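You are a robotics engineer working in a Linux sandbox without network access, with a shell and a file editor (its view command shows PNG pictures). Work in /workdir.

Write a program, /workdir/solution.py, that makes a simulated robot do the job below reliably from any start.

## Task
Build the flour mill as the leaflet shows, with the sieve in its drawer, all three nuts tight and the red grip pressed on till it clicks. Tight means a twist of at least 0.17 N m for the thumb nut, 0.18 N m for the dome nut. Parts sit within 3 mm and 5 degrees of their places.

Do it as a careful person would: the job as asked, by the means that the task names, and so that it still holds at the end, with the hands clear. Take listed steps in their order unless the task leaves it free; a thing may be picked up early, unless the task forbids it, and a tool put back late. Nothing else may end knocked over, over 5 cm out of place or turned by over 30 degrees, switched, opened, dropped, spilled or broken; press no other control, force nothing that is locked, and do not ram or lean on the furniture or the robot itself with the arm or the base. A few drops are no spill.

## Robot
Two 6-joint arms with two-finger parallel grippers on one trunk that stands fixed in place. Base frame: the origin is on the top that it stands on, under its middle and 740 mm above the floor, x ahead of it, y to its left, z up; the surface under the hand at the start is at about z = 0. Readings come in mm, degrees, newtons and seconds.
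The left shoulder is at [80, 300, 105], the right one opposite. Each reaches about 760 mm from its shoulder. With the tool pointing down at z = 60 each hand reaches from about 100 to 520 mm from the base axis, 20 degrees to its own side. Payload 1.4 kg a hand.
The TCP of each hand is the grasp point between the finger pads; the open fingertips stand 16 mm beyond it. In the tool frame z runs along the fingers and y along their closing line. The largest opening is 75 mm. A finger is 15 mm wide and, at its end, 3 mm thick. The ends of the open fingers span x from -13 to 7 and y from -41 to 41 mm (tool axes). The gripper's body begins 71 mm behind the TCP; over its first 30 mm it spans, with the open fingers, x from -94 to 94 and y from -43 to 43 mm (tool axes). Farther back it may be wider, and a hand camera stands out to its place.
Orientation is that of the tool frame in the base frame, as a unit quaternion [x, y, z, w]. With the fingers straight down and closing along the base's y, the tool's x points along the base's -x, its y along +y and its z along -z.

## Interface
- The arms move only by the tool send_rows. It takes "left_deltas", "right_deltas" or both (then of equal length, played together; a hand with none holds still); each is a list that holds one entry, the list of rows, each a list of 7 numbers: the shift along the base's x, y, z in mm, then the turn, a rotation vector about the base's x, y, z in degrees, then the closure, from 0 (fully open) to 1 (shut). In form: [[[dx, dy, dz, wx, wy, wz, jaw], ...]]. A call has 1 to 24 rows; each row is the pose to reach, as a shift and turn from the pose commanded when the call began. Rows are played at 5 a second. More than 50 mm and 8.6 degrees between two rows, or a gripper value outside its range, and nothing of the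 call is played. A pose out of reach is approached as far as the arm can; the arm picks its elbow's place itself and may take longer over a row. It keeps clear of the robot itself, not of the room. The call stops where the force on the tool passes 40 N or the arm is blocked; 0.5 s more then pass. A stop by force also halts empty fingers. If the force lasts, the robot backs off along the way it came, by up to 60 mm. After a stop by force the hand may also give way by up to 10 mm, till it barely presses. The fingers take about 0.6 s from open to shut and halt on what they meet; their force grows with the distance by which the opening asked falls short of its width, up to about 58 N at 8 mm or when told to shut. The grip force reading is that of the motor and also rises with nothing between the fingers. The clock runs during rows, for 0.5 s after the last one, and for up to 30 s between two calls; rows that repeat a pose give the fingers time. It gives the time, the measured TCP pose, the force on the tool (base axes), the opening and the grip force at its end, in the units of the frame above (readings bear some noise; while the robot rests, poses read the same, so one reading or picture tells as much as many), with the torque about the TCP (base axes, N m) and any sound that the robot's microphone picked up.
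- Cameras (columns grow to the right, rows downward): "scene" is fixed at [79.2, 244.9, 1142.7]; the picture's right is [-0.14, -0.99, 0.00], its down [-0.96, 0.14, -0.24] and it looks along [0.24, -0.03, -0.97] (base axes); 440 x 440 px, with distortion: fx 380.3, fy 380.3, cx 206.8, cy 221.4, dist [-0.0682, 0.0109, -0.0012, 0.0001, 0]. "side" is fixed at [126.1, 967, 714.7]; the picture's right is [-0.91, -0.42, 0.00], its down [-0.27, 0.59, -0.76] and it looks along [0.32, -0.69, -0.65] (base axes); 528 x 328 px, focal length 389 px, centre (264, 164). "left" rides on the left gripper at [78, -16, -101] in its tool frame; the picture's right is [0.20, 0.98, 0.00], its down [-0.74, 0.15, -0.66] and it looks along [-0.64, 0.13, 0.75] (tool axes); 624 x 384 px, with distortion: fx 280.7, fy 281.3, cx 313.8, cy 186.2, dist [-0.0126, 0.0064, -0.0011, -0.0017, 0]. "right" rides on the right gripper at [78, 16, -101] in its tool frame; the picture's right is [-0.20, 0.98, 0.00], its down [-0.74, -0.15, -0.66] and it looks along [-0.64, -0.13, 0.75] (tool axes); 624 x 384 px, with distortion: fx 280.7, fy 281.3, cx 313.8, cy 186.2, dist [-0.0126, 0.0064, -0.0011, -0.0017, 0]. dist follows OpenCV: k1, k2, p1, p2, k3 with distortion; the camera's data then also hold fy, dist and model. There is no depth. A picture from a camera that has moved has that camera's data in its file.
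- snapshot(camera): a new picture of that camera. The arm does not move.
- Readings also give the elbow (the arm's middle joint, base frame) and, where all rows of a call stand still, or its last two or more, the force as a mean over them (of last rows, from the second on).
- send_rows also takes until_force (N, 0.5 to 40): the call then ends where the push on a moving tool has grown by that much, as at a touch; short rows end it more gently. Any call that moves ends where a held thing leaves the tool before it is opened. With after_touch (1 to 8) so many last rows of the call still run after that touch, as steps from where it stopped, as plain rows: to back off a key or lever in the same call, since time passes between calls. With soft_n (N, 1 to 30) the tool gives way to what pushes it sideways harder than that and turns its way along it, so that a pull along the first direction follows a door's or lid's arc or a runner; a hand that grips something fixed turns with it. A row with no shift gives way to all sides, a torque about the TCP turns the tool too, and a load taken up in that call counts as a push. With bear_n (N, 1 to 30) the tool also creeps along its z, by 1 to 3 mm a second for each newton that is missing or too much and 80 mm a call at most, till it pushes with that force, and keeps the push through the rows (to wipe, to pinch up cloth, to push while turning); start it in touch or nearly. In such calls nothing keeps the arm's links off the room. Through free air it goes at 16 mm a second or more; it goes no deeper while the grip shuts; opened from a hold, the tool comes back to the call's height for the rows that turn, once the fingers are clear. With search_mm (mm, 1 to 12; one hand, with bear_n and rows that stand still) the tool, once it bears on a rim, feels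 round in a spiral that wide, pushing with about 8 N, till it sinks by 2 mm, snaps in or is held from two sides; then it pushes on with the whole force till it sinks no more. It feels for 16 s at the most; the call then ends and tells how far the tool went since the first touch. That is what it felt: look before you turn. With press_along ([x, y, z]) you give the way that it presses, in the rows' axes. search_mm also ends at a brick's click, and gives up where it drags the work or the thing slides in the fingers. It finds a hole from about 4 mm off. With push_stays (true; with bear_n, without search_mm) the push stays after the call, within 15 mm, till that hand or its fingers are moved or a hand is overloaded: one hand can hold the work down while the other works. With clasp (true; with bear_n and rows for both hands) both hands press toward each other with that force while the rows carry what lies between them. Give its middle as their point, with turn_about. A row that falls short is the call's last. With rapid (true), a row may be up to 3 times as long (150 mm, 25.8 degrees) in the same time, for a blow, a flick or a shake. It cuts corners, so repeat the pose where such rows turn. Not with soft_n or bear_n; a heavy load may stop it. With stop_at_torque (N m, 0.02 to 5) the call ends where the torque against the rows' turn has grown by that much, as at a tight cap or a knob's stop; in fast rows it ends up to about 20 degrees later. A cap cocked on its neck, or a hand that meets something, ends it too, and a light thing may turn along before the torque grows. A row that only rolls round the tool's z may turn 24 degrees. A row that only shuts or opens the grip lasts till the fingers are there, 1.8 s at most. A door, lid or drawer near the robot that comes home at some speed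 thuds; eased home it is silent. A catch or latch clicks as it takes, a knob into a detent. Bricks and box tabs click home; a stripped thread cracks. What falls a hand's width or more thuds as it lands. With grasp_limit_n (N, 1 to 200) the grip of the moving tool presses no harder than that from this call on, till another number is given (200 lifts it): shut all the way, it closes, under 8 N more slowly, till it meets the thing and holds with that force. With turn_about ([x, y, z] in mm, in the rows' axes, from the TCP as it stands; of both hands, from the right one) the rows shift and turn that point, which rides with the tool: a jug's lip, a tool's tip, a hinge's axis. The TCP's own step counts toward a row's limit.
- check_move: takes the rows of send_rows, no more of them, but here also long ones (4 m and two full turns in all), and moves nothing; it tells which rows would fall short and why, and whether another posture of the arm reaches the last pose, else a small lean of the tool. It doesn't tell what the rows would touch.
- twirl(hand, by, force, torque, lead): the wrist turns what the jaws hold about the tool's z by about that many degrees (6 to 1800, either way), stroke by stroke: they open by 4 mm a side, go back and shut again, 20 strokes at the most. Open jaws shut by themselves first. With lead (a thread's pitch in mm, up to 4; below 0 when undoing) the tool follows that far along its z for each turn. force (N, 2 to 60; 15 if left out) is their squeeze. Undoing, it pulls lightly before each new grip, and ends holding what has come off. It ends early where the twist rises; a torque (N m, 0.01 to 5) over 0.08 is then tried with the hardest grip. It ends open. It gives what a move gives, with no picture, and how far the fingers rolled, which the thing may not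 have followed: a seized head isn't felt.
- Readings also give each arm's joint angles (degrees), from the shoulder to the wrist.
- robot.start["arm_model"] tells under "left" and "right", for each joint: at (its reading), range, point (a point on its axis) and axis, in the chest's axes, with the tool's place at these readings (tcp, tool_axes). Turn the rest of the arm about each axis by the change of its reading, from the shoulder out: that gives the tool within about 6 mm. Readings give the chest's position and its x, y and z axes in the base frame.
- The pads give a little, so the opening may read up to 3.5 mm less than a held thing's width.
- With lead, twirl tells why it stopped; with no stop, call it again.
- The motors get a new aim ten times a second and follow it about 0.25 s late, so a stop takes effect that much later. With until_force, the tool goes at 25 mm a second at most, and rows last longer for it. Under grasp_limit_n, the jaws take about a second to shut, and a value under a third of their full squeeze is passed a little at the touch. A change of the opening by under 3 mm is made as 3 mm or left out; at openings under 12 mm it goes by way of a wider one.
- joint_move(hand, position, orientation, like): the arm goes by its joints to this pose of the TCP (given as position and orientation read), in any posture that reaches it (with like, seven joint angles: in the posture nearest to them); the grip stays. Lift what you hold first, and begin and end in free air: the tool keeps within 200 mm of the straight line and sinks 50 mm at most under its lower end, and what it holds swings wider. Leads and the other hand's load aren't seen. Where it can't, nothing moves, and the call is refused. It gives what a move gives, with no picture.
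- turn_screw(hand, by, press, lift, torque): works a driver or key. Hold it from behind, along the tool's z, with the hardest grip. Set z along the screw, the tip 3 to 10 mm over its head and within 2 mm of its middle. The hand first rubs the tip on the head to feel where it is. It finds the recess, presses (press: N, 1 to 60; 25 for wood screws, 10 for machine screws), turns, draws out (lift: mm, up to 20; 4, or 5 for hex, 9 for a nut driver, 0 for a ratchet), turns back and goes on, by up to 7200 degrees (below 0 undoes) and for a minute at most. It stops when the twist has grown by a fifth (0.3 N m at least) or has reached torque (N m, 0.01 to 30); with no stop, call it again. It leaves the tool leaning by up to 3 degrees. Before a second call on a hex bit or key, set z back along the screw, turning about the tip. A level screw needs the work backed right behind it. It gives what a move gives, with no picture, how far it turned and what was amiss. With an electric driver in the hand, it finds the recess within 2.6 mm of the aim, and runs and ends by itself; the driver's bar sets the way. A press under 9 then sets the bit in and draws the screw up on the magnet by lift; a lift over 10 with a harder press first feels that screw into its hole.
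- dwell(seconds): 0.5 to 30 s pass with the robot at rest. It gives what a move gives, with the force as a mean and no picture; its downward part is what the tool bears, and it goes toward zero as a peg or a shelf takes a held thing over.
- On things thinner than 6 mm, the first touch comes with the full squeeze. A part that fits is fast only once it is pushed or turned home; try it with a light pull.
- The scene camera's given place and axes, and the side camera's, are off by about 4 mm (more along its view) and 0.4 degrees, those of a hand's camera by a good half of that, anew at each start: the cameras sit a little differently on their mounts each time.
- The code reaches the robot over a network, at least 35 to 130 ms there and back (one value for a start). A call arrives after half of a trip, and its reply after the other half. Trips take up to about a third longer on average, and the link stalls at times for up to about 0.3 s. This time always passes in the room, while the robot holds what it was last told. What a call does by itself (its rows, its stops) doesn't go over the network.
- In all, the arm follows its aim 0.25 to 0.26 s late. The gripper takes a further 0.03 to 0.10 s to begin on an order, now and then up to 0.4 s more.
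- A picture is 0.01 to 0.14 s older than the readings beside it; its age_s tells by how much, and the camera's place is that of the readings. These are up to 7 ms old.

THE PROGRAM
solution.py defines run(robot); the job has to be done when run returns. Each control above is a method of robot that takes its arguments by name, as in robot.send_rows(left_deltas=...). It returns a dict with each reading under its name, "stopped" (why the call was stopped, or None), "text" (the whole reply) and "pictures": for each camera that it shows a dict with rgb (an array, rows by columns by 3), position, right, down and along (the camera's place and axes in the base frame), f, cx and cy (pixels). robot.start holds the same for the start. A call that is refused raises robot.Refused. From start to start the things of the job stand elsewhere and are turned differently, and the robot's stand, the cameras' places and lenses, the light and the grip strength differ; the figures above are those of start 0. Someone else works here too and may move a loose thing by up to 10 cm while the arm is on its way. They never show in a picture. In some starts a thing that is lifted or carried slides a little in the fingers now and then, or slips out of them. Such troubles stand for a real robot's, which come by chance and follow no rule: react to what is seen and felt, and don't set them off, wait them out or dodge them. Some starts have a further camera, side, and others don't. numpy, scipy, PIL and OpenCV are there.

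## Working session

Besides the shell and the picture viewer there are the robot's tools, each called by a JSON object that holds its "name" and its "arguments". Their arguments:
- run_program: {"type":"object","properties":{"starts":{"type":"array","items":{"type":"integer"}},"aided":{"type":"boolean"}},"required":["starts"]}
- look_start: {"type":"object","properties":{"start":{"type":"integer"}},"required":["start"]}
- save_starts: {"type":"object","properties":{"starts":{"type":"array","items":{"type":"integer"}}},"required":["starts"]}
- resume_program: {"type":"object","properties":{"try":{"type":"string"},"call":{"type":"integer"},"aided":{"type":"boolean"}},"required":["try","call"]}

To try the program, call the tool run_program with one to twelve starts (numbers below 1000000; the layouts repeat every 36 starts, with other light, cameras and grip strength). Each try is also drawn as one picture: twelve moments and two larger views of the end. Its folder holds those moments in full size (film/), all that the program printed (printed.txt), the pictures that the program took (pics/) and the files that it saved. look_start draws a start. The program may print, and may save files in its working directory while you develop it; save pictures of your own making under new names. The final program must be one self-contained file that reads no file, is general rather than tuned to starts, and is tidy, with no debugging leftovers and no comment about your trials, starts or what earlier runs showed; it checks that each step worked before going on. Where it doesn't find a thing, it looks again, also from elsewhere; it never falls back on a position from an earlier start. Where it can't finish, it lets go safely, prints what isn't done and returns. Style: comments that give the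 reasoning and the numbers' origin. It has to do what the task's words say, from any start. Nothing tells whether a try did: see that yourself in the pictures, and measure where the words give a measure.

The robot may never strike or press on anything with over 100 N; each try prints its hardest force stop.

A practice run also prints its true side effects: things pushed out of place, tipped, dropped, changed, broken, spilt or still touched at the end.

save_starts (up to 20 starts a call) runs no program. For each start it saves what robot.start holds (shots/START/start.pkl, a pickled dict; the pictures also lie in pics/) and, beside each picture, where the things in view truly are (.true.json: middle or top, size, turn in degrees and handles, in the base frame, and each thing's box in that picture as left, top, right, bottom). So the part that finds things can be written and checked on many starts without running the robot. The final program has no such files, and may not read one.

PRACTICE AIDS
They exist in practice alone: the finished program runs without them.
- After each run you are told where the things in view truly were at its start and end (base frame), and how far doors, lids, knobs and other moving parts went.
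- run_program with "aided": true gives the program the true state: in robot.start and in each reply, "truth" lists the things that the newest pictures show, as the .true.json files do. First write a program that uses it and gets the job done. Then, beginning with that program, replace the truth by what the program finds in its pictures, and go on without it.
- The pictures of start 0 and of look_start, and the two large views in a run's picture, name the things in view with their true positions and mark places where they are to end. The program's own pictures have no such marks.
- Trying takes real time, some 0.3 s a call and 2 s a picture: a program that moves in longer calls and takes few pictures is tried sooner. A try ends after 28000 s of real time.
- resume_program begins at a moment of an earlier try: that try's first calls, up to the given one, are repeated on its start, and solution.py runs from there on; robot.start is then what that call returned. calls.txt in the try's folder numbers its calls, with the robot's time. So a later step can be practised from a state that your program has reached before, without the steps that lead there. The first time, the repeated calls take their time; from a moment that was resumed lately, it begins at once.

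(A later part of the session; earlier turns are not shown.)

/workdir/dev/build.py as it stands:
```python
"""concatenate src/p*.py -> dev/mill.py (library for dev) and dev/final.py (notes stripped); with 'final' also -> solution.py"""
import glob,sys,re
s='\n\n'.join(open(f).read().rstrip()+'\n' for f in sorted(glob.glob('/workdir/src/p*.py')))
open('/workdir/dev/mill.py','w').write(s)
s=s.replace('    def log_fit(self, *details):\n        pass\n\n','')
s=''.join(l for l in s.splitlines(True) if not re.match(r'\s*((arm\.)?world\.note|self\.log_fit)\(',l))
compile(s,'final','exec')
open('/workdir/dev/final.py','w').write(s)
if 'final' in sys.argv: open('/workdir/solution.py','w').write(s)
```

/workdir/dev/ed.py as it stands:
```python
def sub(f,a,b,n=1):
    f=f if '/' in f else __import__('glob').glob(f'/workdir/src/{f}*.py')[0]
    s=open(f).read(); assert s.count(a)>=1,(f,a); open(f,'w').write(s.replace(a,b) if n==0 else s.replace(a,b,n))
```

{"name": "run_program", "arguments": {"starts": [265,254,258,271,275,276,282,283,263], "aided": true}}

```text
start 265: the program ran to its end; ended at 1478 s after 927 calls; force stops 0; side effects: none; picture: runs/058_start265/film.png
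truly, at the start (base frame, mm): mill case middle [389.0, 351.0, 85.0], turned -111.0 degrees; flour drawer middle [181.0, 463.0, 24.0], turned -84.0 degrees; flour sieve middle [416.0, 546.0, 10.0], turned -2.0 degrees; mill shaft middle [471.0, 200.0, 72.0], turned -90.0 degrees; grinding cone middle [244.0, 110.0, 13.0], turned 117.0 degrees; grinding ring middle [529.0, 66.0, 14.0], turned 60.0 degrees; mill hopper middle [214.0, 298.0, 23.0], turned 32.0 degrees; pillar middle [359.0, 200.0, 41.0], turned -90.0 degrees; pillar middle [415.0, 200.0, 41.0], turned -90.0 degrees; bridge bar middle [230.0, 638.0, 5.0], turned -149.0 degrees; bearing bush middle [425.0, 58.0, 9.0], turned -134.0 degrees; copper spacer middle [460.0, -18.0, 5.0], turned 78.0 degrees; crank middle [461.0, 662.0, 12.0], turned 42.0 degrees; thumb nut middle [361.0, 96.0, 6.0], turned 36.0 degrees; thumb nut middle [103.0, 59.0, 6.0], turned -66.0 degrees; dome nut middle [302.0, 109.0, 12.0], turned -86.0 degrees
truly, at the end (base frame, mm): mill case middle [375.0, 353.0, 85.0], turned -128.0 degrees; flour drawer middle [359.0, 366.0, 36.0], turned -128.0 degrees; flour sieve middle [368.0, 359.0, 46.0], turned 52.0 degrees; mill shaft middle [374.0, 353.0, 133.0], turned -147.0 degrees; grinding cone middle [375.0, 353.0, 100.0], turned 57.0 degrees; grinding ring middle [376.0, 353.0, 88.0], turned 7.0 degrees; mill hopper middle [376.0, 354.0, 117.0], turned 25.0 degrees; pillar middle [341.0, 309.0, 110.0], turned -53.0 degrees; pillar middle [409.0, 397.0, 110.0], turned -39.0 degrees; bridge bar middle [375.0, 353.0, 151.0], turned -127.0 degrees; bearing bush middle [374.0, 353.0, 156.0], turned -112.0 degrees; copper spacer middle [373.0, 353.0, 172.0], turned 106.0 degrees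; crank middle [348.0, 319.0, 188.0], turned -128.0 degrees; thumb nut middle [341.0, 309.0, 162.0], turned 43.0 degrees; thumb nut middle [409.0, 397.0, 162.0], turned 45.0 degrees; dome nut middle [373.0, 352.0, 200.0], turned -159.0 degrees
Trying again: the dome nut does not go on.
Trying again: the dome nut does not go on.

start 254: the program ran to its end; ended at 1555 s after 953 calls; force stops 0; side effects: none; picture: runs/058_start254/film.png
truly, at the start (base frame, mm): mill case middle [390.0, 35.0, 85.0], turned -90.0 degrees; flour drawer middle [261.0, 215.0, 24.0], turned -176.0 degrees; flour sieve middle [397.0, 230.0, 10.0], turned -89.0 degrees; mill shaft middle [471.0, -128.0, 72.0], turned -94.0 degrees; grinding cone middle [176.0, 1.0, 13.0], turned 177.0 degrees; grinding ring middle [251.0, -93.0, 14.0], turned 39.0 degrees; mill hopper middle [438.0, -276.0, 23.0], turned -78.0 degrees; pillar middle [359.0, -120.0, 41.0], turned -94.0 degrees; pillar middle [415.0, -124.0, 41.0], turned -94.0 degrees; bridge bar middle [331.0, 349.0, 5.0], turned 162.0 degrees; bearing bush middle [109.0, -6.0, 9.0], turned 165.0 degrees; copper spacer middle [332.0, -264.0, 5.0], turned 1.0 degrees; crank middle [535.0, 362.0, 12.0], turned 1.0 degrees; thumb nut middle [244.0, -5.0, 6.0], turned -169.0 degrees; thumb nut middle [247.0, -205.0, 6.0], turned 102.0 degrees; dome nut middle [277.0, 72.0, 12.0], turned -112.0 degrees
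truly, at the end (base frame, mm): mill case middle [391.0, 59.0, 85.0], turned -170.0 degrees; flour drawer middle [388.0, 79.0, 36.0], turned -170.0 degrees; flour sieve middle [390.0, 68.0, 46.0], turned -170.0 degrees; mill shaft middle [390.0, 58.0, 133.0], turned 99.0 degrees; grinding cone middle [391.0, 59.0, 100.0], turned 14.0 degrees; grinding ring middle [392.0, 59.0, 88.0], turned 18.0 degrees; mill hopper middle [392.0, 59.0, 117.0], turned -21.0 degrees; pillar middle [336.0, 48.0, 110.0], turned -67.0 degrees; pillar middle [446.0, 68.0, 110.0], turned -111.0 degrees; bridge bar middle [391.0, 58.0, 151.0], turned -170.0 degrees; bearing bush middle [391.0, 58.0, 156.0], turned 85.0 degrees; copper spacer middle [389.0, 58.0, 172.0], turned -148.0 degrees; crank middle [348.0, 49.0, 188.0], turned -169.0 degrees; thumb nut middle [336.0, 49.0, 162.0], turned 169.0 degrees; thumb nut middle [447.0, 68.0, 162.0], turned 110.0 degrees; dome nut middle [389.0, 58.0, 200.0], turned 7.0 degrees
Trying again: the bush is not where it was.

start 258: the program ran to its end; ended at 1876 s after 1119 calls; force stops 0; side effects: none; picture: runs/058_start258/film.png
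truly, at the start (base frame, mm): mill case middle [420.0, 32.0, 85.0], turned -88.0 degrees; flour drawer middle [186.0, 149.0, 24.0], turned 135.0 degrees; flour sieve middle [427.0, 182.0, 10.0], turned 81.0 degrees; mill shaft middle [471.0, -102.0, 72.0], turned -89.0 degrees; grinding cone middle [425.0, -207.0, 13.0], turned -139.0 degrees; grinding ring middle [126.0, -14.0, 14.0], turned -98.0 degrees; mill hopper middle [536.0, -281.0, 23.0], turned 109.0 degrees; pillar middle [359.0, -104.0, 41.0], turned -89.0 degrees; pillar middle [415.0, -103.0, 41.0], turned -89.0 degrees; bridge bar middle [258.0, 313.0, 5.0], turned -1.0 degrees; bearing bush middle [259.0, -65.0, 9.0], turned 9.0 degrees; copper spacer middle [307.0, 25.0, 5.0], turned -173.0 degrees; crank middle [498.0, 310.0, 12.0], turned 137.0 degrees; thumb nut middle [164.0, -85.0, 6.0], turned 22.0 degrees; thumb nut middle [326.0, -164.0, 6.0], turned 47.0 degrees; dome nut middle [358.0, -216.0, 12.0], turned -142.0 degrees
truly, at the end (base frame, mm): mill case middle [388.0, 142.0, 85.0], turned -71.0 degrees; flour drawer middle [368.0, 136.0, 36.0], turned -71.0 degrees; flour sieve middle [379.0, 138.0, 46.0], turned 109.0 degrees; mill shaft middle [388.0, 142.0, 133.0], turned 172.0 degrees; grinding cone middle [388.0, 142.0, 100.0], turned 117.0 degrees; grinding ring middle [388.0, 142.0, 88.0], turned 28.0 degrees; mill hopper middle [388.0, 141.0, 117.0], turned -144.0 degrees; pillar middle [406.0, 89.0, 110.0], turned -72.0 degrees; pillar middle [369.0, 196.0, 110.0], turned -76.0 degrees; bridge bar middle [388.0, 142.0, 151.0], turned -71.0 degrees; bearing bush middle [387.0, 142.0, 156.0], turned 64.0 degrees; copper spacer middle [387.0, 141.0, 172.0], turned 84.0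 degrees; crank middle [401.0, 101.0, 188.0], turned -71.0 degrees; thumb nut middle [370.0, 195.0, 162.0], turned 39.0 degrees; thumb nut middle [406.0, 89.0, 162.0], turned 66.0 degrees; dome nut middle [387.0, 140.0, 200.0], turned -176.0 degrees
Trying again: the bridge has slipped out of the fingers.
Trying again: the dome nut has slipped out of the fingers.
Trying again: the dome nut has slipped out of the fingers.
Trying again: the dome nut has slipped out of the fingers.

start 271: the program ran to its end; ended at 1438 s after 880 calls; force stops 0; side effects: none; picture: runs/058_start271/film.png
truly, at the start (base frame, mm): mill case middle [395.0, 153.0, 85.0], turned -177.0 degrees; flour drawer middle [205.0, 310.0, 24.0], turned 95.0 degrees; flour sieve middle [439.0, 320.0, 10.0], turned 74.0 degrees; mill shaft middle [459.0, 13.0, 72.0], turned -70.0 degrees; grinding cone middle [90.0, -102.0, 13.0], turned 166.0 degrees; grinding ring middle [240.0, -47.0, 14.0], turned -96.0 degrees; mill hopper middle [501.0, -189.0, 23.0], turned -94.0 degrees; pillar middle [354.0, -26.0, 41.0], turned -70.0 degrees; pillar middle [407.0, -6.0, 41.0], turned -70.0 degrees; bridge bar middle [195.0, 443.0, 5.0], turned 152.0 degrees; bearing bush middle [267.0, 123.0, 9.0], turned 95.0 degrees; copper spacer middle [291.0, -211.0, 5.0], turned -7.0 degrees; crank middle [507.0, 432.0, 12.0], turned 27.0 degrees; thumb nut middle [184.0, 168.0, 6.0], turned -32.0 degrees; thumb nut middle [138.0, -5.0, 6.0], turned -47.0 degrees; dome nut middle [119.0, 62.0, 12.0], turned 110.0 degrees
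truly, at the end (base frame, mm): mill case middle [387.0, 154.0, 85.0], turned -174.0 degrees; flour drawer middle [386.0, 175.0, 36.0], turned -174.0 degrees; flour sieve middle [387.0, 164.0, 46.0], turned 6.0 degrees; mill shaft middle [386.0, 154.0, 133.0], turned -29.0 degrees; grinding cone middle [386.0, 154.0, 100.0], turned -105.0 degrees; grinding ring middle [387.0, 154.0, 88.0], turned -92.0 degrees; mill hopper middle [388.0, 154.0, 117.0], turned -92.0 degrees; pillar middle [331.0, 149.0, 110.0], turned -32.0 degrees; pillar middle [442.0, 160.0, 110.0], turned -40.0 degrees; bridge bar middle [387.0, 154.0, 151.0], turned -174.0 degrees; bearing bush middle [386.0, 154.0, 156.0], turned 51.0 degrees; copper spacer middle [385.0, 154.0, 172.0], turned 90.0 degrees; crank middle [343.0, 148.0, 188.0], turned -173.0 degrees; thumb nut middle [331.0, 149.0, 162.0], turned -72.0 degrees; thumb nut middle [443.0, 160.0, 162.0], turned -14.0 degrees; dome nut middle [385.0, 153.0, 200.0], turned 162.0 degrees
Trying again: no room for the hand.
Trying again: no room for the hand.
Trying again: no room for the hand.
Trying again: no room for the hand.

start 275: the program ran to its end; ended at 1427 s after 891 calls; force stops 0; side effects: none; picture: runs/058_start275/film.png
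truly, at the start (base frame, mm): mill case middle [378.0, 32.0, 85.0], turned -88.0 degrees; flour drawer middle [306.0, 238.0, 24.0], turned -89.0 degrees; flour sieve middle [466.0, 329.0, 10.0], turned 114.0 degrees; mill shaft middle [471.0, -121.0, 72.0], turned -105.0 degrees; grinding cone middle [231.0, -7.0, 13.0], turned 178.0 degrees; grinding ring middle [203.0, 92.0, 14.0], turned 52.0 degrees; mill hopper middle [495.0, -268.0, 23.0], turned 112.0 degrees; pillar middle [362.0, -92.0, 41.0], turned -105.0 degrees; pillar middle [417.0, -107.0, 41.0], turned -105.0 degrees; bridge bar middle [165.0, 255.0, 5.0], turned 61.0 degrees; bearing bush middle [303.0, -204.0, 9.0], turned -148.0 degrees; copper spacer middle [339.0, -276.0, 5.0], turned -153.0 degrees; crank middle [294.0, 341.0, 12.0], turned 13.0 degrees; thumb nut middle [244.0, -260.0, 6.0], turned -141.0 degrees; thumb nut middle [401.0, -227.0, 6.0], turned 109.0 degrees; dome nut middle [266.0, -129.0, 12.0], turned 63.0 degrees
truly, at the end (base frame, mm): mill case middle [386.0, 60.0, 85.0], turned -174.0 degrees; flour drawer middle [383.0, 80.0, 36.0], turned -174.0 degrees; flour sieve middle [385.0, 69.0, 46.0], turned 6.0 degrees; mill shaft middle [385.0, 60.0, 133.0], turned -122.0 degrees; grinding cone middle [385.0, 60.0, 100.0], turned 112.0 degrees; grinding ring middle [386.0, 59.0, 88.0], turned 74.0 degrees; mill hopper middle [386.0, 60.0, 117.0], turned 166.0 degrees; pillar middle [330.0, 54.0, 110.0], turned -58.0 degrees; pillar middle [441.0, 65.0, 110.0], turned -128.0 degrees; bridge bar middle [385.0, 60.0, 151.0], turned 6.0 degrees; bearing bush middle [385.0, 60.0, 156.0], turned -129.0 degrees; copper spacer middle [384.0, 60.0, 172.0], turned -101.0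 degrees; crank middle [342.0, 54.0, 188.0], turned -172.0 degrees; thumb nut middle [330.0, 54.0, 162.0], turned -132.0 degrees; thumb nut middle [441.0, 66.0, 162.0], turned 110.0 degrees; dome nut middle [383.0, 60.0, 200.0], turned 16.0 degrees

start 276: the program ran to its end; ended at 1534 s after 931 calls; force stops 0; side effects: none; picture: runs/058_start276/film.png
truly, at the start (base frame, mm): mill case middle [316.0, 58.0, 85.0], turned -91.0 degrees; flour drawer middle [306.0, 252.0, 24.0], turned -84.0 degrees; flour sieve middle [460.0, 215.0, 10.0], turned -90.0 degrees; mill shaft middle [344.0, -108.0, 72.0], turned -90.0 degrees; grinding cone middle [217.0, -241.0, 13.0], turned 115.0 degrees; grinding ring middle [123.0, 50.0, 14.0], turned 164.0 degrees; mill hopper middle [489.0, -236.0, 23.0], turned -103.0 degrees; pillar middle [232.0, -107.0, 41.0], turned -90.0 degrees; pillar middle [288.0, -108.0, 41.0], turned -90.0 degrees; bridge bar middle [186.0, 192.0, 5.0], turned -91.0 degrees; bearing bush middle [451.0, 72.0, 9.0], turned 111.0 degrees; copper spacer middle [488.0, 21.0, 5.0], turned -147.0 degrees; crank middle [489.0, 329.0, 12.0], turned 135.0 degrees; thumb nut middle [337.0, -202.0, 6.0], turned 29.0 degrees; thumb nut middle [403.0, -177.0, 6.0], turned 125.0 degrees; dome nut middle [386.0, -286.0, 12.0], turned -124.0 degrees
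truly, at the end (base frame, mm): mill case middle [313.0, 58.0, 85.0], turned 179.0 degrees; flour drawer middle [312.0, 78.0, 36.0], turned 179.0 degrees; flour sieve middle [311.0, 67.0, 46.0], turned 179.0 degrees; mill shaft middle [312.0, 58.0, 133.0], turned -28.0 degrees; grinding cone middle [313.0, 58.0, 100.0], turned 145.0 degrees; grinding ring middle [313.0, 58.0, 88.0], turned 163.0 degrees; mill hopper middle [313.0, 59.0, 117.0], turned -57.0 degrees; pillar middle [257.0, 59.0, 110.0], turned -46.0 degrees; pillar middle [369.0, 57.0, 110.0], turned -135.0 degrees; bridge bar middle [312.0, 58.0, 151.0], turned 0.0 degrees; bearing bush middle [312.0, 58.0, 156.0], turned 135.0 degrees; copper spacer middle [311.0, 58.0, 172.0], turned -18.0 degrees; crank middle [269.0, 57.0, 188.0], turned -178.0 degrees; thumb nut middle [369.0, 57.0, 162.0], turned 25.0 degrees; thumb nut middle [257.0, 58.0, 162.0], turned 94.0 degrees; dome nut middle [311.0, 58.0, 200.0], turned -77.0 degrees

start 282: the program ran to its end; ended at 1339 s after 849 calls; force stops 0; side effects: none; picture: runs/058_start282/film.png
truly, at the start (base frame, mm): mill case middle [391.0, 66.0, 85.0], turned 0.0 degrees; flour drawer middle [186.0, 96.0, 24.0], turned -73.0 degrees; flour sieve middle [450.0, 242.0, 10.0], turned 12.0 degrees; mill shaft middle [473.0, -91.0, 72.0], turned -97.0 degrees; grinding cone middle [489.0, -280.0, 13.0], turned 84.0 degrees; grinding ring middle [258.0, -67.0, 14.0], turned -40.0 degrees; mill hopper middle [468.0, -185.0, 23.0], turned -91.0 degrees; pillar middle [361.0, -78.0, 41.0], turned -97.0 degrees; pillar middle [417.0, -85.0, 41.0], turned -97.0 degrees; bridge bar middle [279.0, 297.0, 5.0], turned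 -73.0 degrees; bearing bush middle [178.0, -153.0, 9.0], turned -63.0 degrees; copper spacer middle [228.0, -189.0, 5.0], turned -78.0 degrees; crank middle [628.0, 330.0, 12.0], turned 31.0 degrees; thumb nut middle [384.0, -208.0, 6.0], turned 85.0 degrees; thumb nut middle [305.0, -160.0, 6.0], turned 103.0 degrees; dome nut middle [358.0, -272.0, 12.0], turned 51.0 degrees
truly, at the end (base frame, mm): mill case middle [392.0, 69.0, 85.0], turned -82.0 degrees; flour drawer middle [372.0, 67.0, 36.0], turned -82.0 degrees; flour sieve middle [383.0, 69.0, 46.0], turned -82.0 degrees; mill shaft middle [392.0, 69.0, 133.0], turned 93.0 degrees; grinding cone middle [392.0, 68.0, 100.0], turned -33.0 degrees; grinding ring middle [393.0, 68.0, 88.0], turned 28.0 degrees; mill hopper middle [393.0, 69.0, 117.0], turned -55.0 degrees; pillar middle [400.0, 14.0, 110.0], turned -67.0 degrees; pillar middle [385.0, 125.0, 110.0], turned -98.0 degrees; bridge bar middle [392.0, 69.0, 151.0], turned -82.0 degrees; bearing bush middle [392.0, 69.0, 156.0], turned -37.0 degrees; copper spacer middle [392.0, 68.0, 172.0], turned -147.0 degrees; crank middle [401.0, 27.0, 188.0], turned -79.0 degrees; thumb nut middle [384.0, 124.0, 162.0], turned 77.0 degrees; thumb nut middle [400.0, 14.0, 162.0], turned 96.0 degrees; dome nut middle [392.0, 68.0, 200.0], turned -106.0 degrees

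start 283: the program ran to its end; ended at 1584 s after 1023 calls; force stops 0; side effects: none; picture: runs/058_start283/film.png
truly, at the start (base frame, mm): mill case middle [407.0, 273.0, 85.0], turned 94.0 degrees; flour drawer middle [189.0, 144.0, 24.0], turned -26.0 degrees; flour sieve middle [489.0, 436.0, 10.0], turned 57.0 degrees; mill shaft middle [474.0, 23.0, 72.0], turned -100.0 degrees; grinding cone middle [146.0, -182.0, 13.0], turned 1.0 degrees; grinding ring middle [281.0, -99.0, 14.0], turned 86.0 degrees; mill hopper middle [397.0, -109.0, 23.0], turned 49.0 degrees; pillar middle [364.0, 43.0, 41.0], turned -100.0 degrees; pillar middle [419.0, 33.0, 41.0], turned -100.0 degrees; bridge bar middle [268.0, 412.0, 5.0], turned -3.0 degrees; bearing bush middle [285.0, -17.0, 9.0], turned 167.0 degrees; copper spacer middle [64.0, 100.0, 5.0], turned 96.0 degrees; crank middle [251.0, 316.0, 12.0], turned 90.0 degrees; thumb nut middle [192.0, -95.0, 6.0], turned -21.0 degrees; thumb nut middle [199.0, -6.0, 6.0], turned 155.0 degrees; dome nut middle [228.0, -208.0, 12.0], turned 32.0 degrees
truly, at the end (base frame, mm): mill case middle [395.0, 284.0, 85.0], turned -35.0 degrees; flour drawer middle [382.0, 268.0, 36.0], turned -35.0 degrees; flour sieve middle [389.0, 278.0, 46.0], turned -35.0 degrees; mill shaft middle [395.0, 284.0, 133.0], turned -178.0 degrees; grinding cone middle [395.0, 284.0, 100.0], turned 27.0 degrees; grinding ring middle [395.0, 284.0, 88.0], turned -175.0 degrees; mill hopper middle [395.0, 283.0, 117.0], turned 104.0 degrees; pillar middle [440.0, 251.0, 110.0], turned -46.0 degrees; pillar middle [350.0, 316.0, 110.0], turned -59.0 degrees; bridge bar middle [395.0, 284.0, 151.0], turned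 -36.0 degrees; bearing bush middle [395.0, 284.0, 156.0], turned -140.0 degrees; copper spacer middle [396.0, 283.0, 172.0], turned -144.0 degrees; crank middle [429.0, 259.0, 188.0], turned -36.0 degrees; thumb nut middle [350.0, 317.0, 162.0], turned 29.0 degrees; thumb nut middle [441.0, 252.0, 162.0], turned 179.0 degrees; dome nut middle [396.0, 283.0, 200.0], turned -55.0 degrees
Trying again: the pillar is not down.
Trying again: the crank does not go on.
Trying again: the fingers missed the crank's pin.

start 263: the program ran to its end; ended at 1532 s after 933 calls; force stops 0; side effects: none; picture: runs/058_start263/film.png
truly, at the start (base frame, mm): mill case middle [318.0, 160.0, 85.0], turned -90.0 degrees; flour drawer middle [303.0, 319.0, 24.0], turned -84.0 degrees; flour sieve middle [460.0, 315.0, 10.0], turned -90.0 degrees; mill shaft middle [471.0, -32.0, 72.0], turned -92.0 degrees; grinding cone middle [290.0, -20.0, 13.0], turned -86.0 degrees; grinding ring middle [121.0, 114.0, 14.0], turned -21.0 degrees; mill hopper middle [453.0, -168.0, 23.0], turned 155.0 degrees; pillar middle [359.0, -29.0, 41.0], turned -92.0 degrees; pillar middle [415.0, -30.0, 41.0], turned -92.0 degrees; bridge bar middle [189.0, 418.0, 5.0], turned 0.0 degrees; bearing bush middle [486.0, 74.0, 9.0], turned 7.0 degrees; copper spacer middle [165.0, -147.0, 5.0], turned 138.0 degrees; crank middle [463.0, 434.0, 12.0], turned 57.0 degrees; thumb nut middle [469.0, 211.0, 6.0], turned -124.0 degrees; thumb nut middle [415.0, 49.0, 6.0], turned 73.0 degrees; dome nut middle [275.0, 35.0, 12.0], turned -123.0 degrees
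truly, at the end (base frame, mm): mill case middle [354.0, 141.0, 85.0], turned -76.0 degrees; flour drawer middle [334.0, 135.0, 36.0], turned -76.0 degrees; flour sieve middle [345.0, 138.0, 46.0], turned -76.0 degrees; mill shaft middle [354.0, 141.0, 133.0], turned 81.0 degrees; grinding cone middle [354.0, 141.0, 100.0], turned 127.0 degrees; grinding ring middle [354.0, 142.0, 88.0], turned 95.0 degrees; mill hopper middle [354.0, 142.0, 117.0], turned 171.0 degrees; pillar middle [367.0, 87.0, 110.0], turned -62.0 degrees; pillar middle [340.0, 196.0, 110.0], turned -93.0 degrees; bridge bar middle [354.0, 142.0, 151.0], turned -76.0 degrees; bearing bush middle [354.0, 141.0, 156.0], turned 89.0 degrees; copper spacer middle [355.0, 141.0, 172.0], turned 86.0 degrees; crank middle [368.0, 101.0, 188.0], turned -73.0 degrees; thumb nut middle [340.0, 196.0, 162.0], turned -92.0 degrees; thumb nut middle [367.0, 87.0, 162.0], turned 19.0 degrees; dome nut middle [355.0, 141.0, 200.0], turned -36.0 degrees
```

```bash
cd /workdir; for d in runs/058_*; do echo "## $d"; grep -E "TROUBLE|^    in|GAVE|CRASH|BUILT|SWUNG|SWING" $d/log.txt | cut -c1-230; grep -o "the [a-z]* [a-z ]*leant on something, up to [0-9]* N" $d/log.txt | sort | uniq -c; grep -h "\* crank {\|\* crank True\|\* crank None\|\* crank False" $d/log.txt | cut -c1-150; done; cat solution.py
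```

```text
## runs/058_start254
  * TROUBLE the bush is not where it was
    in fit_part bring fetch pick take_hold reach_for | truth: bush at [67.0, -47.0, 9.0] y164.0 t0
SWUNG 130 -> 114 crank rel(-1,1,164) y114 t9; dome nut rel(-1,1,196) y43 t1
BUILT
  * crank True [ 3.1  0.7 -0. ] [ -1.9  -0.3 178. ] [  0.4  -1.5 189.6]
## runs/058_start258
  * TROUBLE the bridge has slipped out of the fingers
    in fit_part bring lower travel go follow send | truth: bridge at [341.0, 308.0, 5.0] y-28.0 t180
  * TROUBLE the dome nut has slipped out of the fingers
    in fit_part bring lower travel go follow send | truth: dome nut at [405.0, -160.0, 13.0] y137.0 t90
  * TROUBLE the dome nut has slipped out of the fingers
    in fit_part bring fetch roll_over pick withdraw move glide send | truth: dome nut at [367.0, -194.0, 12.0] y-58.0 t0
  * TROUBLE the dome nut has slipped out of the fingers
    in fit_part bring lower travel go follow send | truth: dome nut at [386.0, -184.0, 13.0] y-50.0 t88
BUILT
  * crank True [-3.5  2.5  0.1] [  0.7  -0.9 177.6] [  1.7  -0.6 190.1]
## runs/058_start263
BUILT
  * crank True [-1.1  0.7  0. ] [ -1.1   0.3 178.9] [ -1.9   0.6 189.4]
## runs/058_start265
  * TROUBLE the dome nut does not go on
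    in fit_part bring lower | truth: 
  * TROUBLE the dome nut does not go on
    in fit_part bring lower | truth: 
SWUNG 51 -> 72 crank rel(1,2,165) y72 t8; dome nut rel(1,2,196) y106 t1
BUILT
  * crank True [-0.2  0.6  0. ] [ -2.2   2.4 178.3] [  1.9  -0.5 189.7]
## runs/058_start271
  * TROUBLE no room for the hand
    in fit_sieve fit_part bring lower travel go route | truth: 
  * TROUBLE no room for the hand
    in fit_sieve fit_part bring lower travel go route | truth: 
  * TROUBLE no room for the hand
    in fit_sieve fit_part bring lower travel go route | truth: 
  * TROUBLE no room for the hand
    in fit_sieve fit_part bring lower travel go route | truth: 
BUILT
  * crank True [ 1.1  0.8 -0. ] [ -0.7   0.8 179.7] [ -1.7   0.4 188.5]
## runs/058_start275
BUILT
  * crank True [-3.9 -0.  -0. ] [  0.3   1.1 178.1] [  0.4   0.3 190. ]
## runs/058_start276
BUILT
  * crank True [ 3.7  1.  -0. ] [ -1.5  -1.8 177.8] [ -0.5  -2.  189.7]
## runs/058_start282
BUILT
  * crank True [ 8.2  0.9 -0.1] [  0.9   1.1 178.4] [  1.1   0.7 189.6]
## runs/058_start283
  * TROUBLE the pillar is not down
    in fit_part | truth: 
  * TROUBLE the crank does not go on
    in fit_crank fit_part bring lower | truth: 
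  * TROUBLE the fingers missed the crank's pin
    in tighten_dome_nut take_pin | truth: 
BUILT
  * crank True [ 2.   0.5 -0. ] [ -0.    0.3 178.2] [ -0.9  -1.5 189.6]
import sys; sys.path.insert(0,'/workdir/dev')
import go
def run(robot): go.run(robot)
```

```bash
cd /workdir; export PYTHONPATH=$PYTHONPATH:/workdir/tmp:/workdir/dev:/workdir/src OMP_NUM_THREADS=1; for d in runs/058_*; do echo "$d $(grep '^END' $d/log.txt | grep -o '\(crank\|dome nut\|sieve\|drawer\) rel([^;]*' | tr '\n' ';') $(grep 'crank at' $d/log.txt | tail -n 2 | awk '{print $4}' | tr '\n' ' ')"; done; python dev/build.py; grep -n -i "#.*\(trial\|earlier run\|start [0-9]\|practice\|tuned\|truth\|aided\|tried\|layout\|found that\|todo\|debug\)" dev/final.py; grep -h "^#[^ ]\|^# [A-Za-z]\|  # " src/p10*.py src/p20*.py src/p30*.py src/p40*.py | cut -c1-170 | head -70; python - <<'E'
import ast,sys
src=open('/workdir/dev/final.py').read(); t=ast.parse(src)
# locals assigned but unused after stripping notes
for f in ast.walk(t):
    if isinstance(f,ast.FunctionDef):
        st={n.id for n in ast.walk(f) if isinstance(n,ast.Name) and isinstance(n.ctx,ast.Store)}
        ld={n.id for n in ast.walk(f) if isinstance(n,ast.Name) and isinstance(n.ctx,ast.Load)}
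        u=[x for x in st-ld if x!='_']
        if u: print('unused',f.name,u)
names={n.id for n in ast.walk(t) if isinstance(n,ast.Name) and isinstance(n.ctx,ast.Load)}|{n.attr for n in ast.walk(t) if isinstance(n,ast.Attribute)}
print([f.name for f in ast.walk(t) if isinstance(f,(ast.FunctionDef,ast.ClassDef)) and f.name not in names and not f.name.startswith('__')])
print([x.id for n in t.body if isinstance(n,ast.Assign) for tg in n.targets for x in ast.walk(tg) if isinstance(x,ast.Name) and x.id not in names])
E
```

```text
runs/058_start254 drawer rel(-1,-0,12) y-0 t0;sieve rel(-1,-9,36) y-0 t0;crank rel(2,2,175) y1 t1;dome nut rel(2,1,189) y177 t1 t=1555 cpu 195 real 1565; 115.5 1.4 
runs/058_start258 drawer rel(-1,-1,12) y0 t0;sieve rel(1,-10,36) y180 t0;crank rel(1,-1,175) y0 t1;dome nut rel(2,-2,189) y-105 t1 t=1875 cpu 255 real 1722; 34.6 -0.5 
runs/058_start263 drawer rel(1,-1,12) y0 t0;sieve rel(1,-9,36) y0 t0;crank rel(0,2,176) y3 t1;dome nut rel(0,1,189) y40 t1 t=1532 cpu 205 real 1523; 0.8 1.6 
runs/058_start265 drawer rel(-0,-1,12) y-0 t0;sieve rel(-0,-9,36) y180 t0;crank rel(1,-0,175) y-0 t1;dome nut rel(2,-1,189) y-31 t1 t=1478 cpu 150 real 1542; 73.0 -0.9 
runs/058_start271 drawer rel(-1,-1,12) y0 t0;sieve rel(-1,-10,36) y180 t0;crank rel(2,1,175) y1 t1;dome nut rel(2,1,189) y-24 t1 t=1438 cpu 198 real 1435; 31.9 1.8 
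runs/058_start275 drawer rel(1,-0,12) y0 t0;sieve rel(0,-9,36) y180 t0;crank rel(2,-0,175) y2 t1;dome nut rel(3,-0,189) y-170 t1 t=1427 cpu 178 real 1384; 18.8 1.1 
runs/058_start276 drawer rel(1,0,12) y-0 t0;sieve rel(2,-9,36) y-0 t0;crank rel(2,-0,175) y3 t1;dome nut rel(2,0,189) y104 t1 t=1534 cpu 186 real 1572; 4.5 1.8 
runs/058_start282 drawer rel(-1,-0,12) y-0 t0;sieve rel(-1,-9,36) y-0 t0;crank rel(1,1,176) y3 t1;dome nut rel(1,-0,189) y-24 t1 t=1339 cpu 164 real 1367; 59.9 1.5 
runs/058_start283 drawer rel(-1,-1,12) y0 t0;sieve rel(-1,-8,36) y0 t0;crank rel(0,-0,176) y-1 t1;dome nut rel(1,-0,189) y-20 t1 t=1584 cpu 172 real 1628; 2.8 -0.2 
# Frames. A pose is a 4 x 4 matrix; lengths are in mm, angles in degrees.
# Solids. Each can list points on its edges and say where rays meet it.
            if z1 <= z0:  # only rising pieces are outer walls with an outline
                # Where the wall bends inward, the outline runs on along the bend.
# The kit and the hand. All sizes were measured by fitting these solids to
# close pictures of the parts. A part's origin is the middle of its foot.
ROD_X, ROD_TOP = 56.0, 170.0  # the case's two rods stand on its x axis; the drawer opens to -y
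FLOOR, DECK, BEARING_TOP = 10.5, 74.0, 81.8  # heights of the case's floor, top plate and bearing
SHAFT_LENGTH, COLLAR = 135.0, 18.0  # the shaft's collar begins this far above its foot
CRANK_PIN_X, CRANK_PIN_TOP = 85.0, 23.0  # from the crank's hub
RACK_FLOOR, RACKED = 5.0, (("shaft", 56.0), ("pillar", -56.0), ("pillar", 0.0))  # along the rack's y
LEAFLET = [(x, y, z) for x, z in ((0, 0), (148.5, 257)) for y in (-210, 210)]  # A3, leaning back by 30 degrees
    # The drawer's origin is the point that ends over the middle of the case.
# How a part may come to rest after a fall: the angle of its axis from the upright, as its shape gives
# it, and the point and the width at which it can then be taken.
FINGER_TIP, FINGER_FRONT = 15.0, 6.3  # z of the tip and x of the edge that faces the camera (tool frame)
# What is where. The arms' readings are off by degrees, so the arms' errors,
# the cameras' mounts and the things' poses are all estimated together, as a
# tree of frames with one covariance (an extended Kalman filter).
        self.known, self.missed = False, []  # the places where it was looked for in vain
        self.turns = 0.0  # how far it has been screwed on
# The arm's geometry, reduced from robot.start["arm_model"]: a yaw joint, three pitch joints, a wrist
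# yaw and a roll. Joint angles here are zero with the upper arm upright.
        # Offsets of some 1.5 degrees, and sags in degrees per N m, as pictures of the kit from many
        # postures give them.
# Seeing. A thing is measured by fitting the edges of its model to a picture.
# Each material's tone (see Picture) less that of the table, and its spread, from pictures of the kit.
        # Log colour turns shading into an offset. Brightness comes first; the two colour
        # differences are stretched because they mark a part's outline better than shadows do.
    @functools.lru_cache(maxsize=24)  # a map takes 1 to 2 MB, so only the latest are kept
            return edge_grain(self.tone, 0.04)  # the table's wood has slopes up to 0.03
        # Blurring spreads a thin edge out; the factor restores its height.
        if colour in ("mirror", "steel"):  # it has no colour of its own, but it glitters
        # The logarithm would shift a blurred edge toward its dark side, so here it is made linear.
        self.pixel = norm(self.eye - drawn[0].middle) / picture.focal[0]  # mm a pixel
        # Edges are found to 0.4 pixels, but neighbours err together, so each counts as for 0.7.
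    # However many edge points there are, the model's own errors leave a quarter of a pixel. And as its
    # size may be 0.3 mm off, the size of its image tells the distance only roughly.
    if solids[0].colour == "paper":  # a folded card has no exact shape
    # In the hand's shadow a pale part takes on the table's colour, so many clear edges count alone.
    least = 0.32 if solids[0].colour == "mirror" else 0.42  # a mirror's outline is faint in places
['run']
[]
```

```bash
cd /workdir; python3 dev/short.py runs/058_start265/log.txt | awk '/=== 18 /,/=== 19 /' | grep -E "\*|look" | cut -c1-150 | head -60; python3 dev/short.py runs/058_start283/log.txt | awk '/=== 19 /,/TROUBLE/' | cut -c1-170 | tail -16
```

```text
 * steady 75 -148
 * stroke 40 51 -59
 * left 8.2
 * left 7.81
 * left 7.43
 * left 7.03
 * left 6.65
 * left 6.27
 * left 6.0
 * left 5.61
 * left 5.23
 * left 4.75
 * left 4.36
 * left 3.98
 * left 4.32
 * left 3.94
 * left 3.56
 * left 3.6
 * left 3.22
 * left 2.84
 * twist 109 False
 * left 2.79
 * twist 110 False
 * left 2.41
 * twist 109 False
 * left 2.85
 * twist 109 False
 * left 2.45
 * twist 109 False
 * left 2.22
 * twist 109 False
 * left 1.84
 * twist 109 False
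 * left 1.78
 * twist 109 False
 * left 1.4
 * twist 109 False
 * left 0.95
 * twist 66 True
 * check 10 True
 * crank True [-0.2 0.6 0] [-2.2 2.4 178.3] [1.9 -0.5 189.7]
 * heard snap
1016 l13 d 58,-8.9,75 r23/2 got 2.5,1,7.1 z239 w29.2c F-2,0,-2  
1017 l2 d -0.9,0.2,0.8 got 0.2,0.3,0.2 z239 w29.2c F0,0,2  
1018 l1 d 0,0,0 got 0,0.1,0 z239 w37.4 F1,0,1  
1019 l2 d 0.1,0.5,10 got 0.7,0.3,10 z250 w37.4 F-3,0,-2  
1020 L crank n162 e.84 f.74 s3 d1.7 | grip n144 e.81 f.56 s6 d2.4 | thumb nut n22 e.85 f.60 s5 d0.9 | dome nut n75 e.38 s7 d1.0
1021 l3 d 0.5,0.9,25 got -0.4,0.5,25 z274 w37.4 F-1,-1,0  
 * seated True [-0.1 -0 0.4 -1 1 0]
--- done the grip t=1578 cpu 2 | case at [395.0, 284.0, 85.0] y-35.0 t0
== checkpoint 21 call 1021 real 1626s 358 MB
=== 21 pointing the crank again
--- done pointing the crank again t=1578 cpu 0 | case at [395.0, 284.0, 85.0] y-35.0 t0
== checkpoint 22 call 1021 real 1626s 358 MB
BUILT
1022 l23 d -306,338,-36 r52/52 got -305,340,-36 z239 w37.4 F0,1,0  
END drawer rel(-1,-1,12) y0 t0; sieve rel(-1,-8,36) y0 t0; shaft rel(0,0,65) y-143 t1; cone rel(0,0,87) y62 t1; ring rel(0,0,74) y-140 t0; hopper rel(1,-1,94) y139 t0; pi
```

```bash
cd /workdir; export PYTHONPATH=$PYTHONPATH:/workdir/tmp:/workdir/dev:/workdir/src OMP_NUM_THREADS=1; python - <<'E'
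from ed import sub
sub('p00','"""Builds the flour mill of the leaflet."""','''"""Builds the flour mill of the leaflet.

The parts are found by fitting models of them to the cameras' pictures, and are measured again from
close by before each grasp and each insertion. The left arm builds; the right arm hands over what lies
out of its reach and steadies the crank. Each step is checked, and tried again if it has gone wrong.
"""''')
E
python dev/build.py final; python dev/lint.py; python -c "
import importlib.util as u; s=u.spec_from_file_location('s','/workdir/solution.py'); m=u.module_from_spec(s); s.loader.exec_module(m); print(m.run)"; cp solution.py old/solution_059.py; cp -r src old/src_2142; tail -n 45 solution.py
```

```text
unused local edges eye
undefined set()
3281 lines
<function run at 0x7f0766501940>
                arm.withdraw(45)


def recover(world, trouble):
    """Get the hands clear, and find again what was lost."""
    clear_hands(world)
    if isinstance(trouble, Lost):
        thing = trouble.thing
        thing.missed.append(thing.place)
        if thing.parent is None or thing.parent.kind == "rack":
            if not search(world, thing):
                show(world, thing, True)


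def insist(world, step):
    """Do a step, trying again where it goes wrong."""
    for attempt in range(ATTEMPTS):
        world.attempt = attempt
        try:
            return step(world)
        except SETBACKS as trouble:
            if attempt == ATTEMPTS - 1:
                raise
            print(f"Trying again: {trouble}.")
            with contextlib.suppress(*SETBACKS):
                recover(world, trouble)


def run(robot):
    world = World(robot)
    todo = list(steps(world))
    try:
        while todo:
            insist(world, todo[0][1])
            del todo[0]
        print("The mill is built.")
    except SETBACKS as trouble:
        print(f"Giving up: {trouble}. Not done: {', '.join(name for name, _ in todo)}.")
        clear_hands(world)
    for arm in world.arms.values():
        with contextlib.suppress(*SETBACKS):
            if arm.held:
                set_aside(arm)
        with contextlib.suppress(*SETBACKS):
            arm.park()
```

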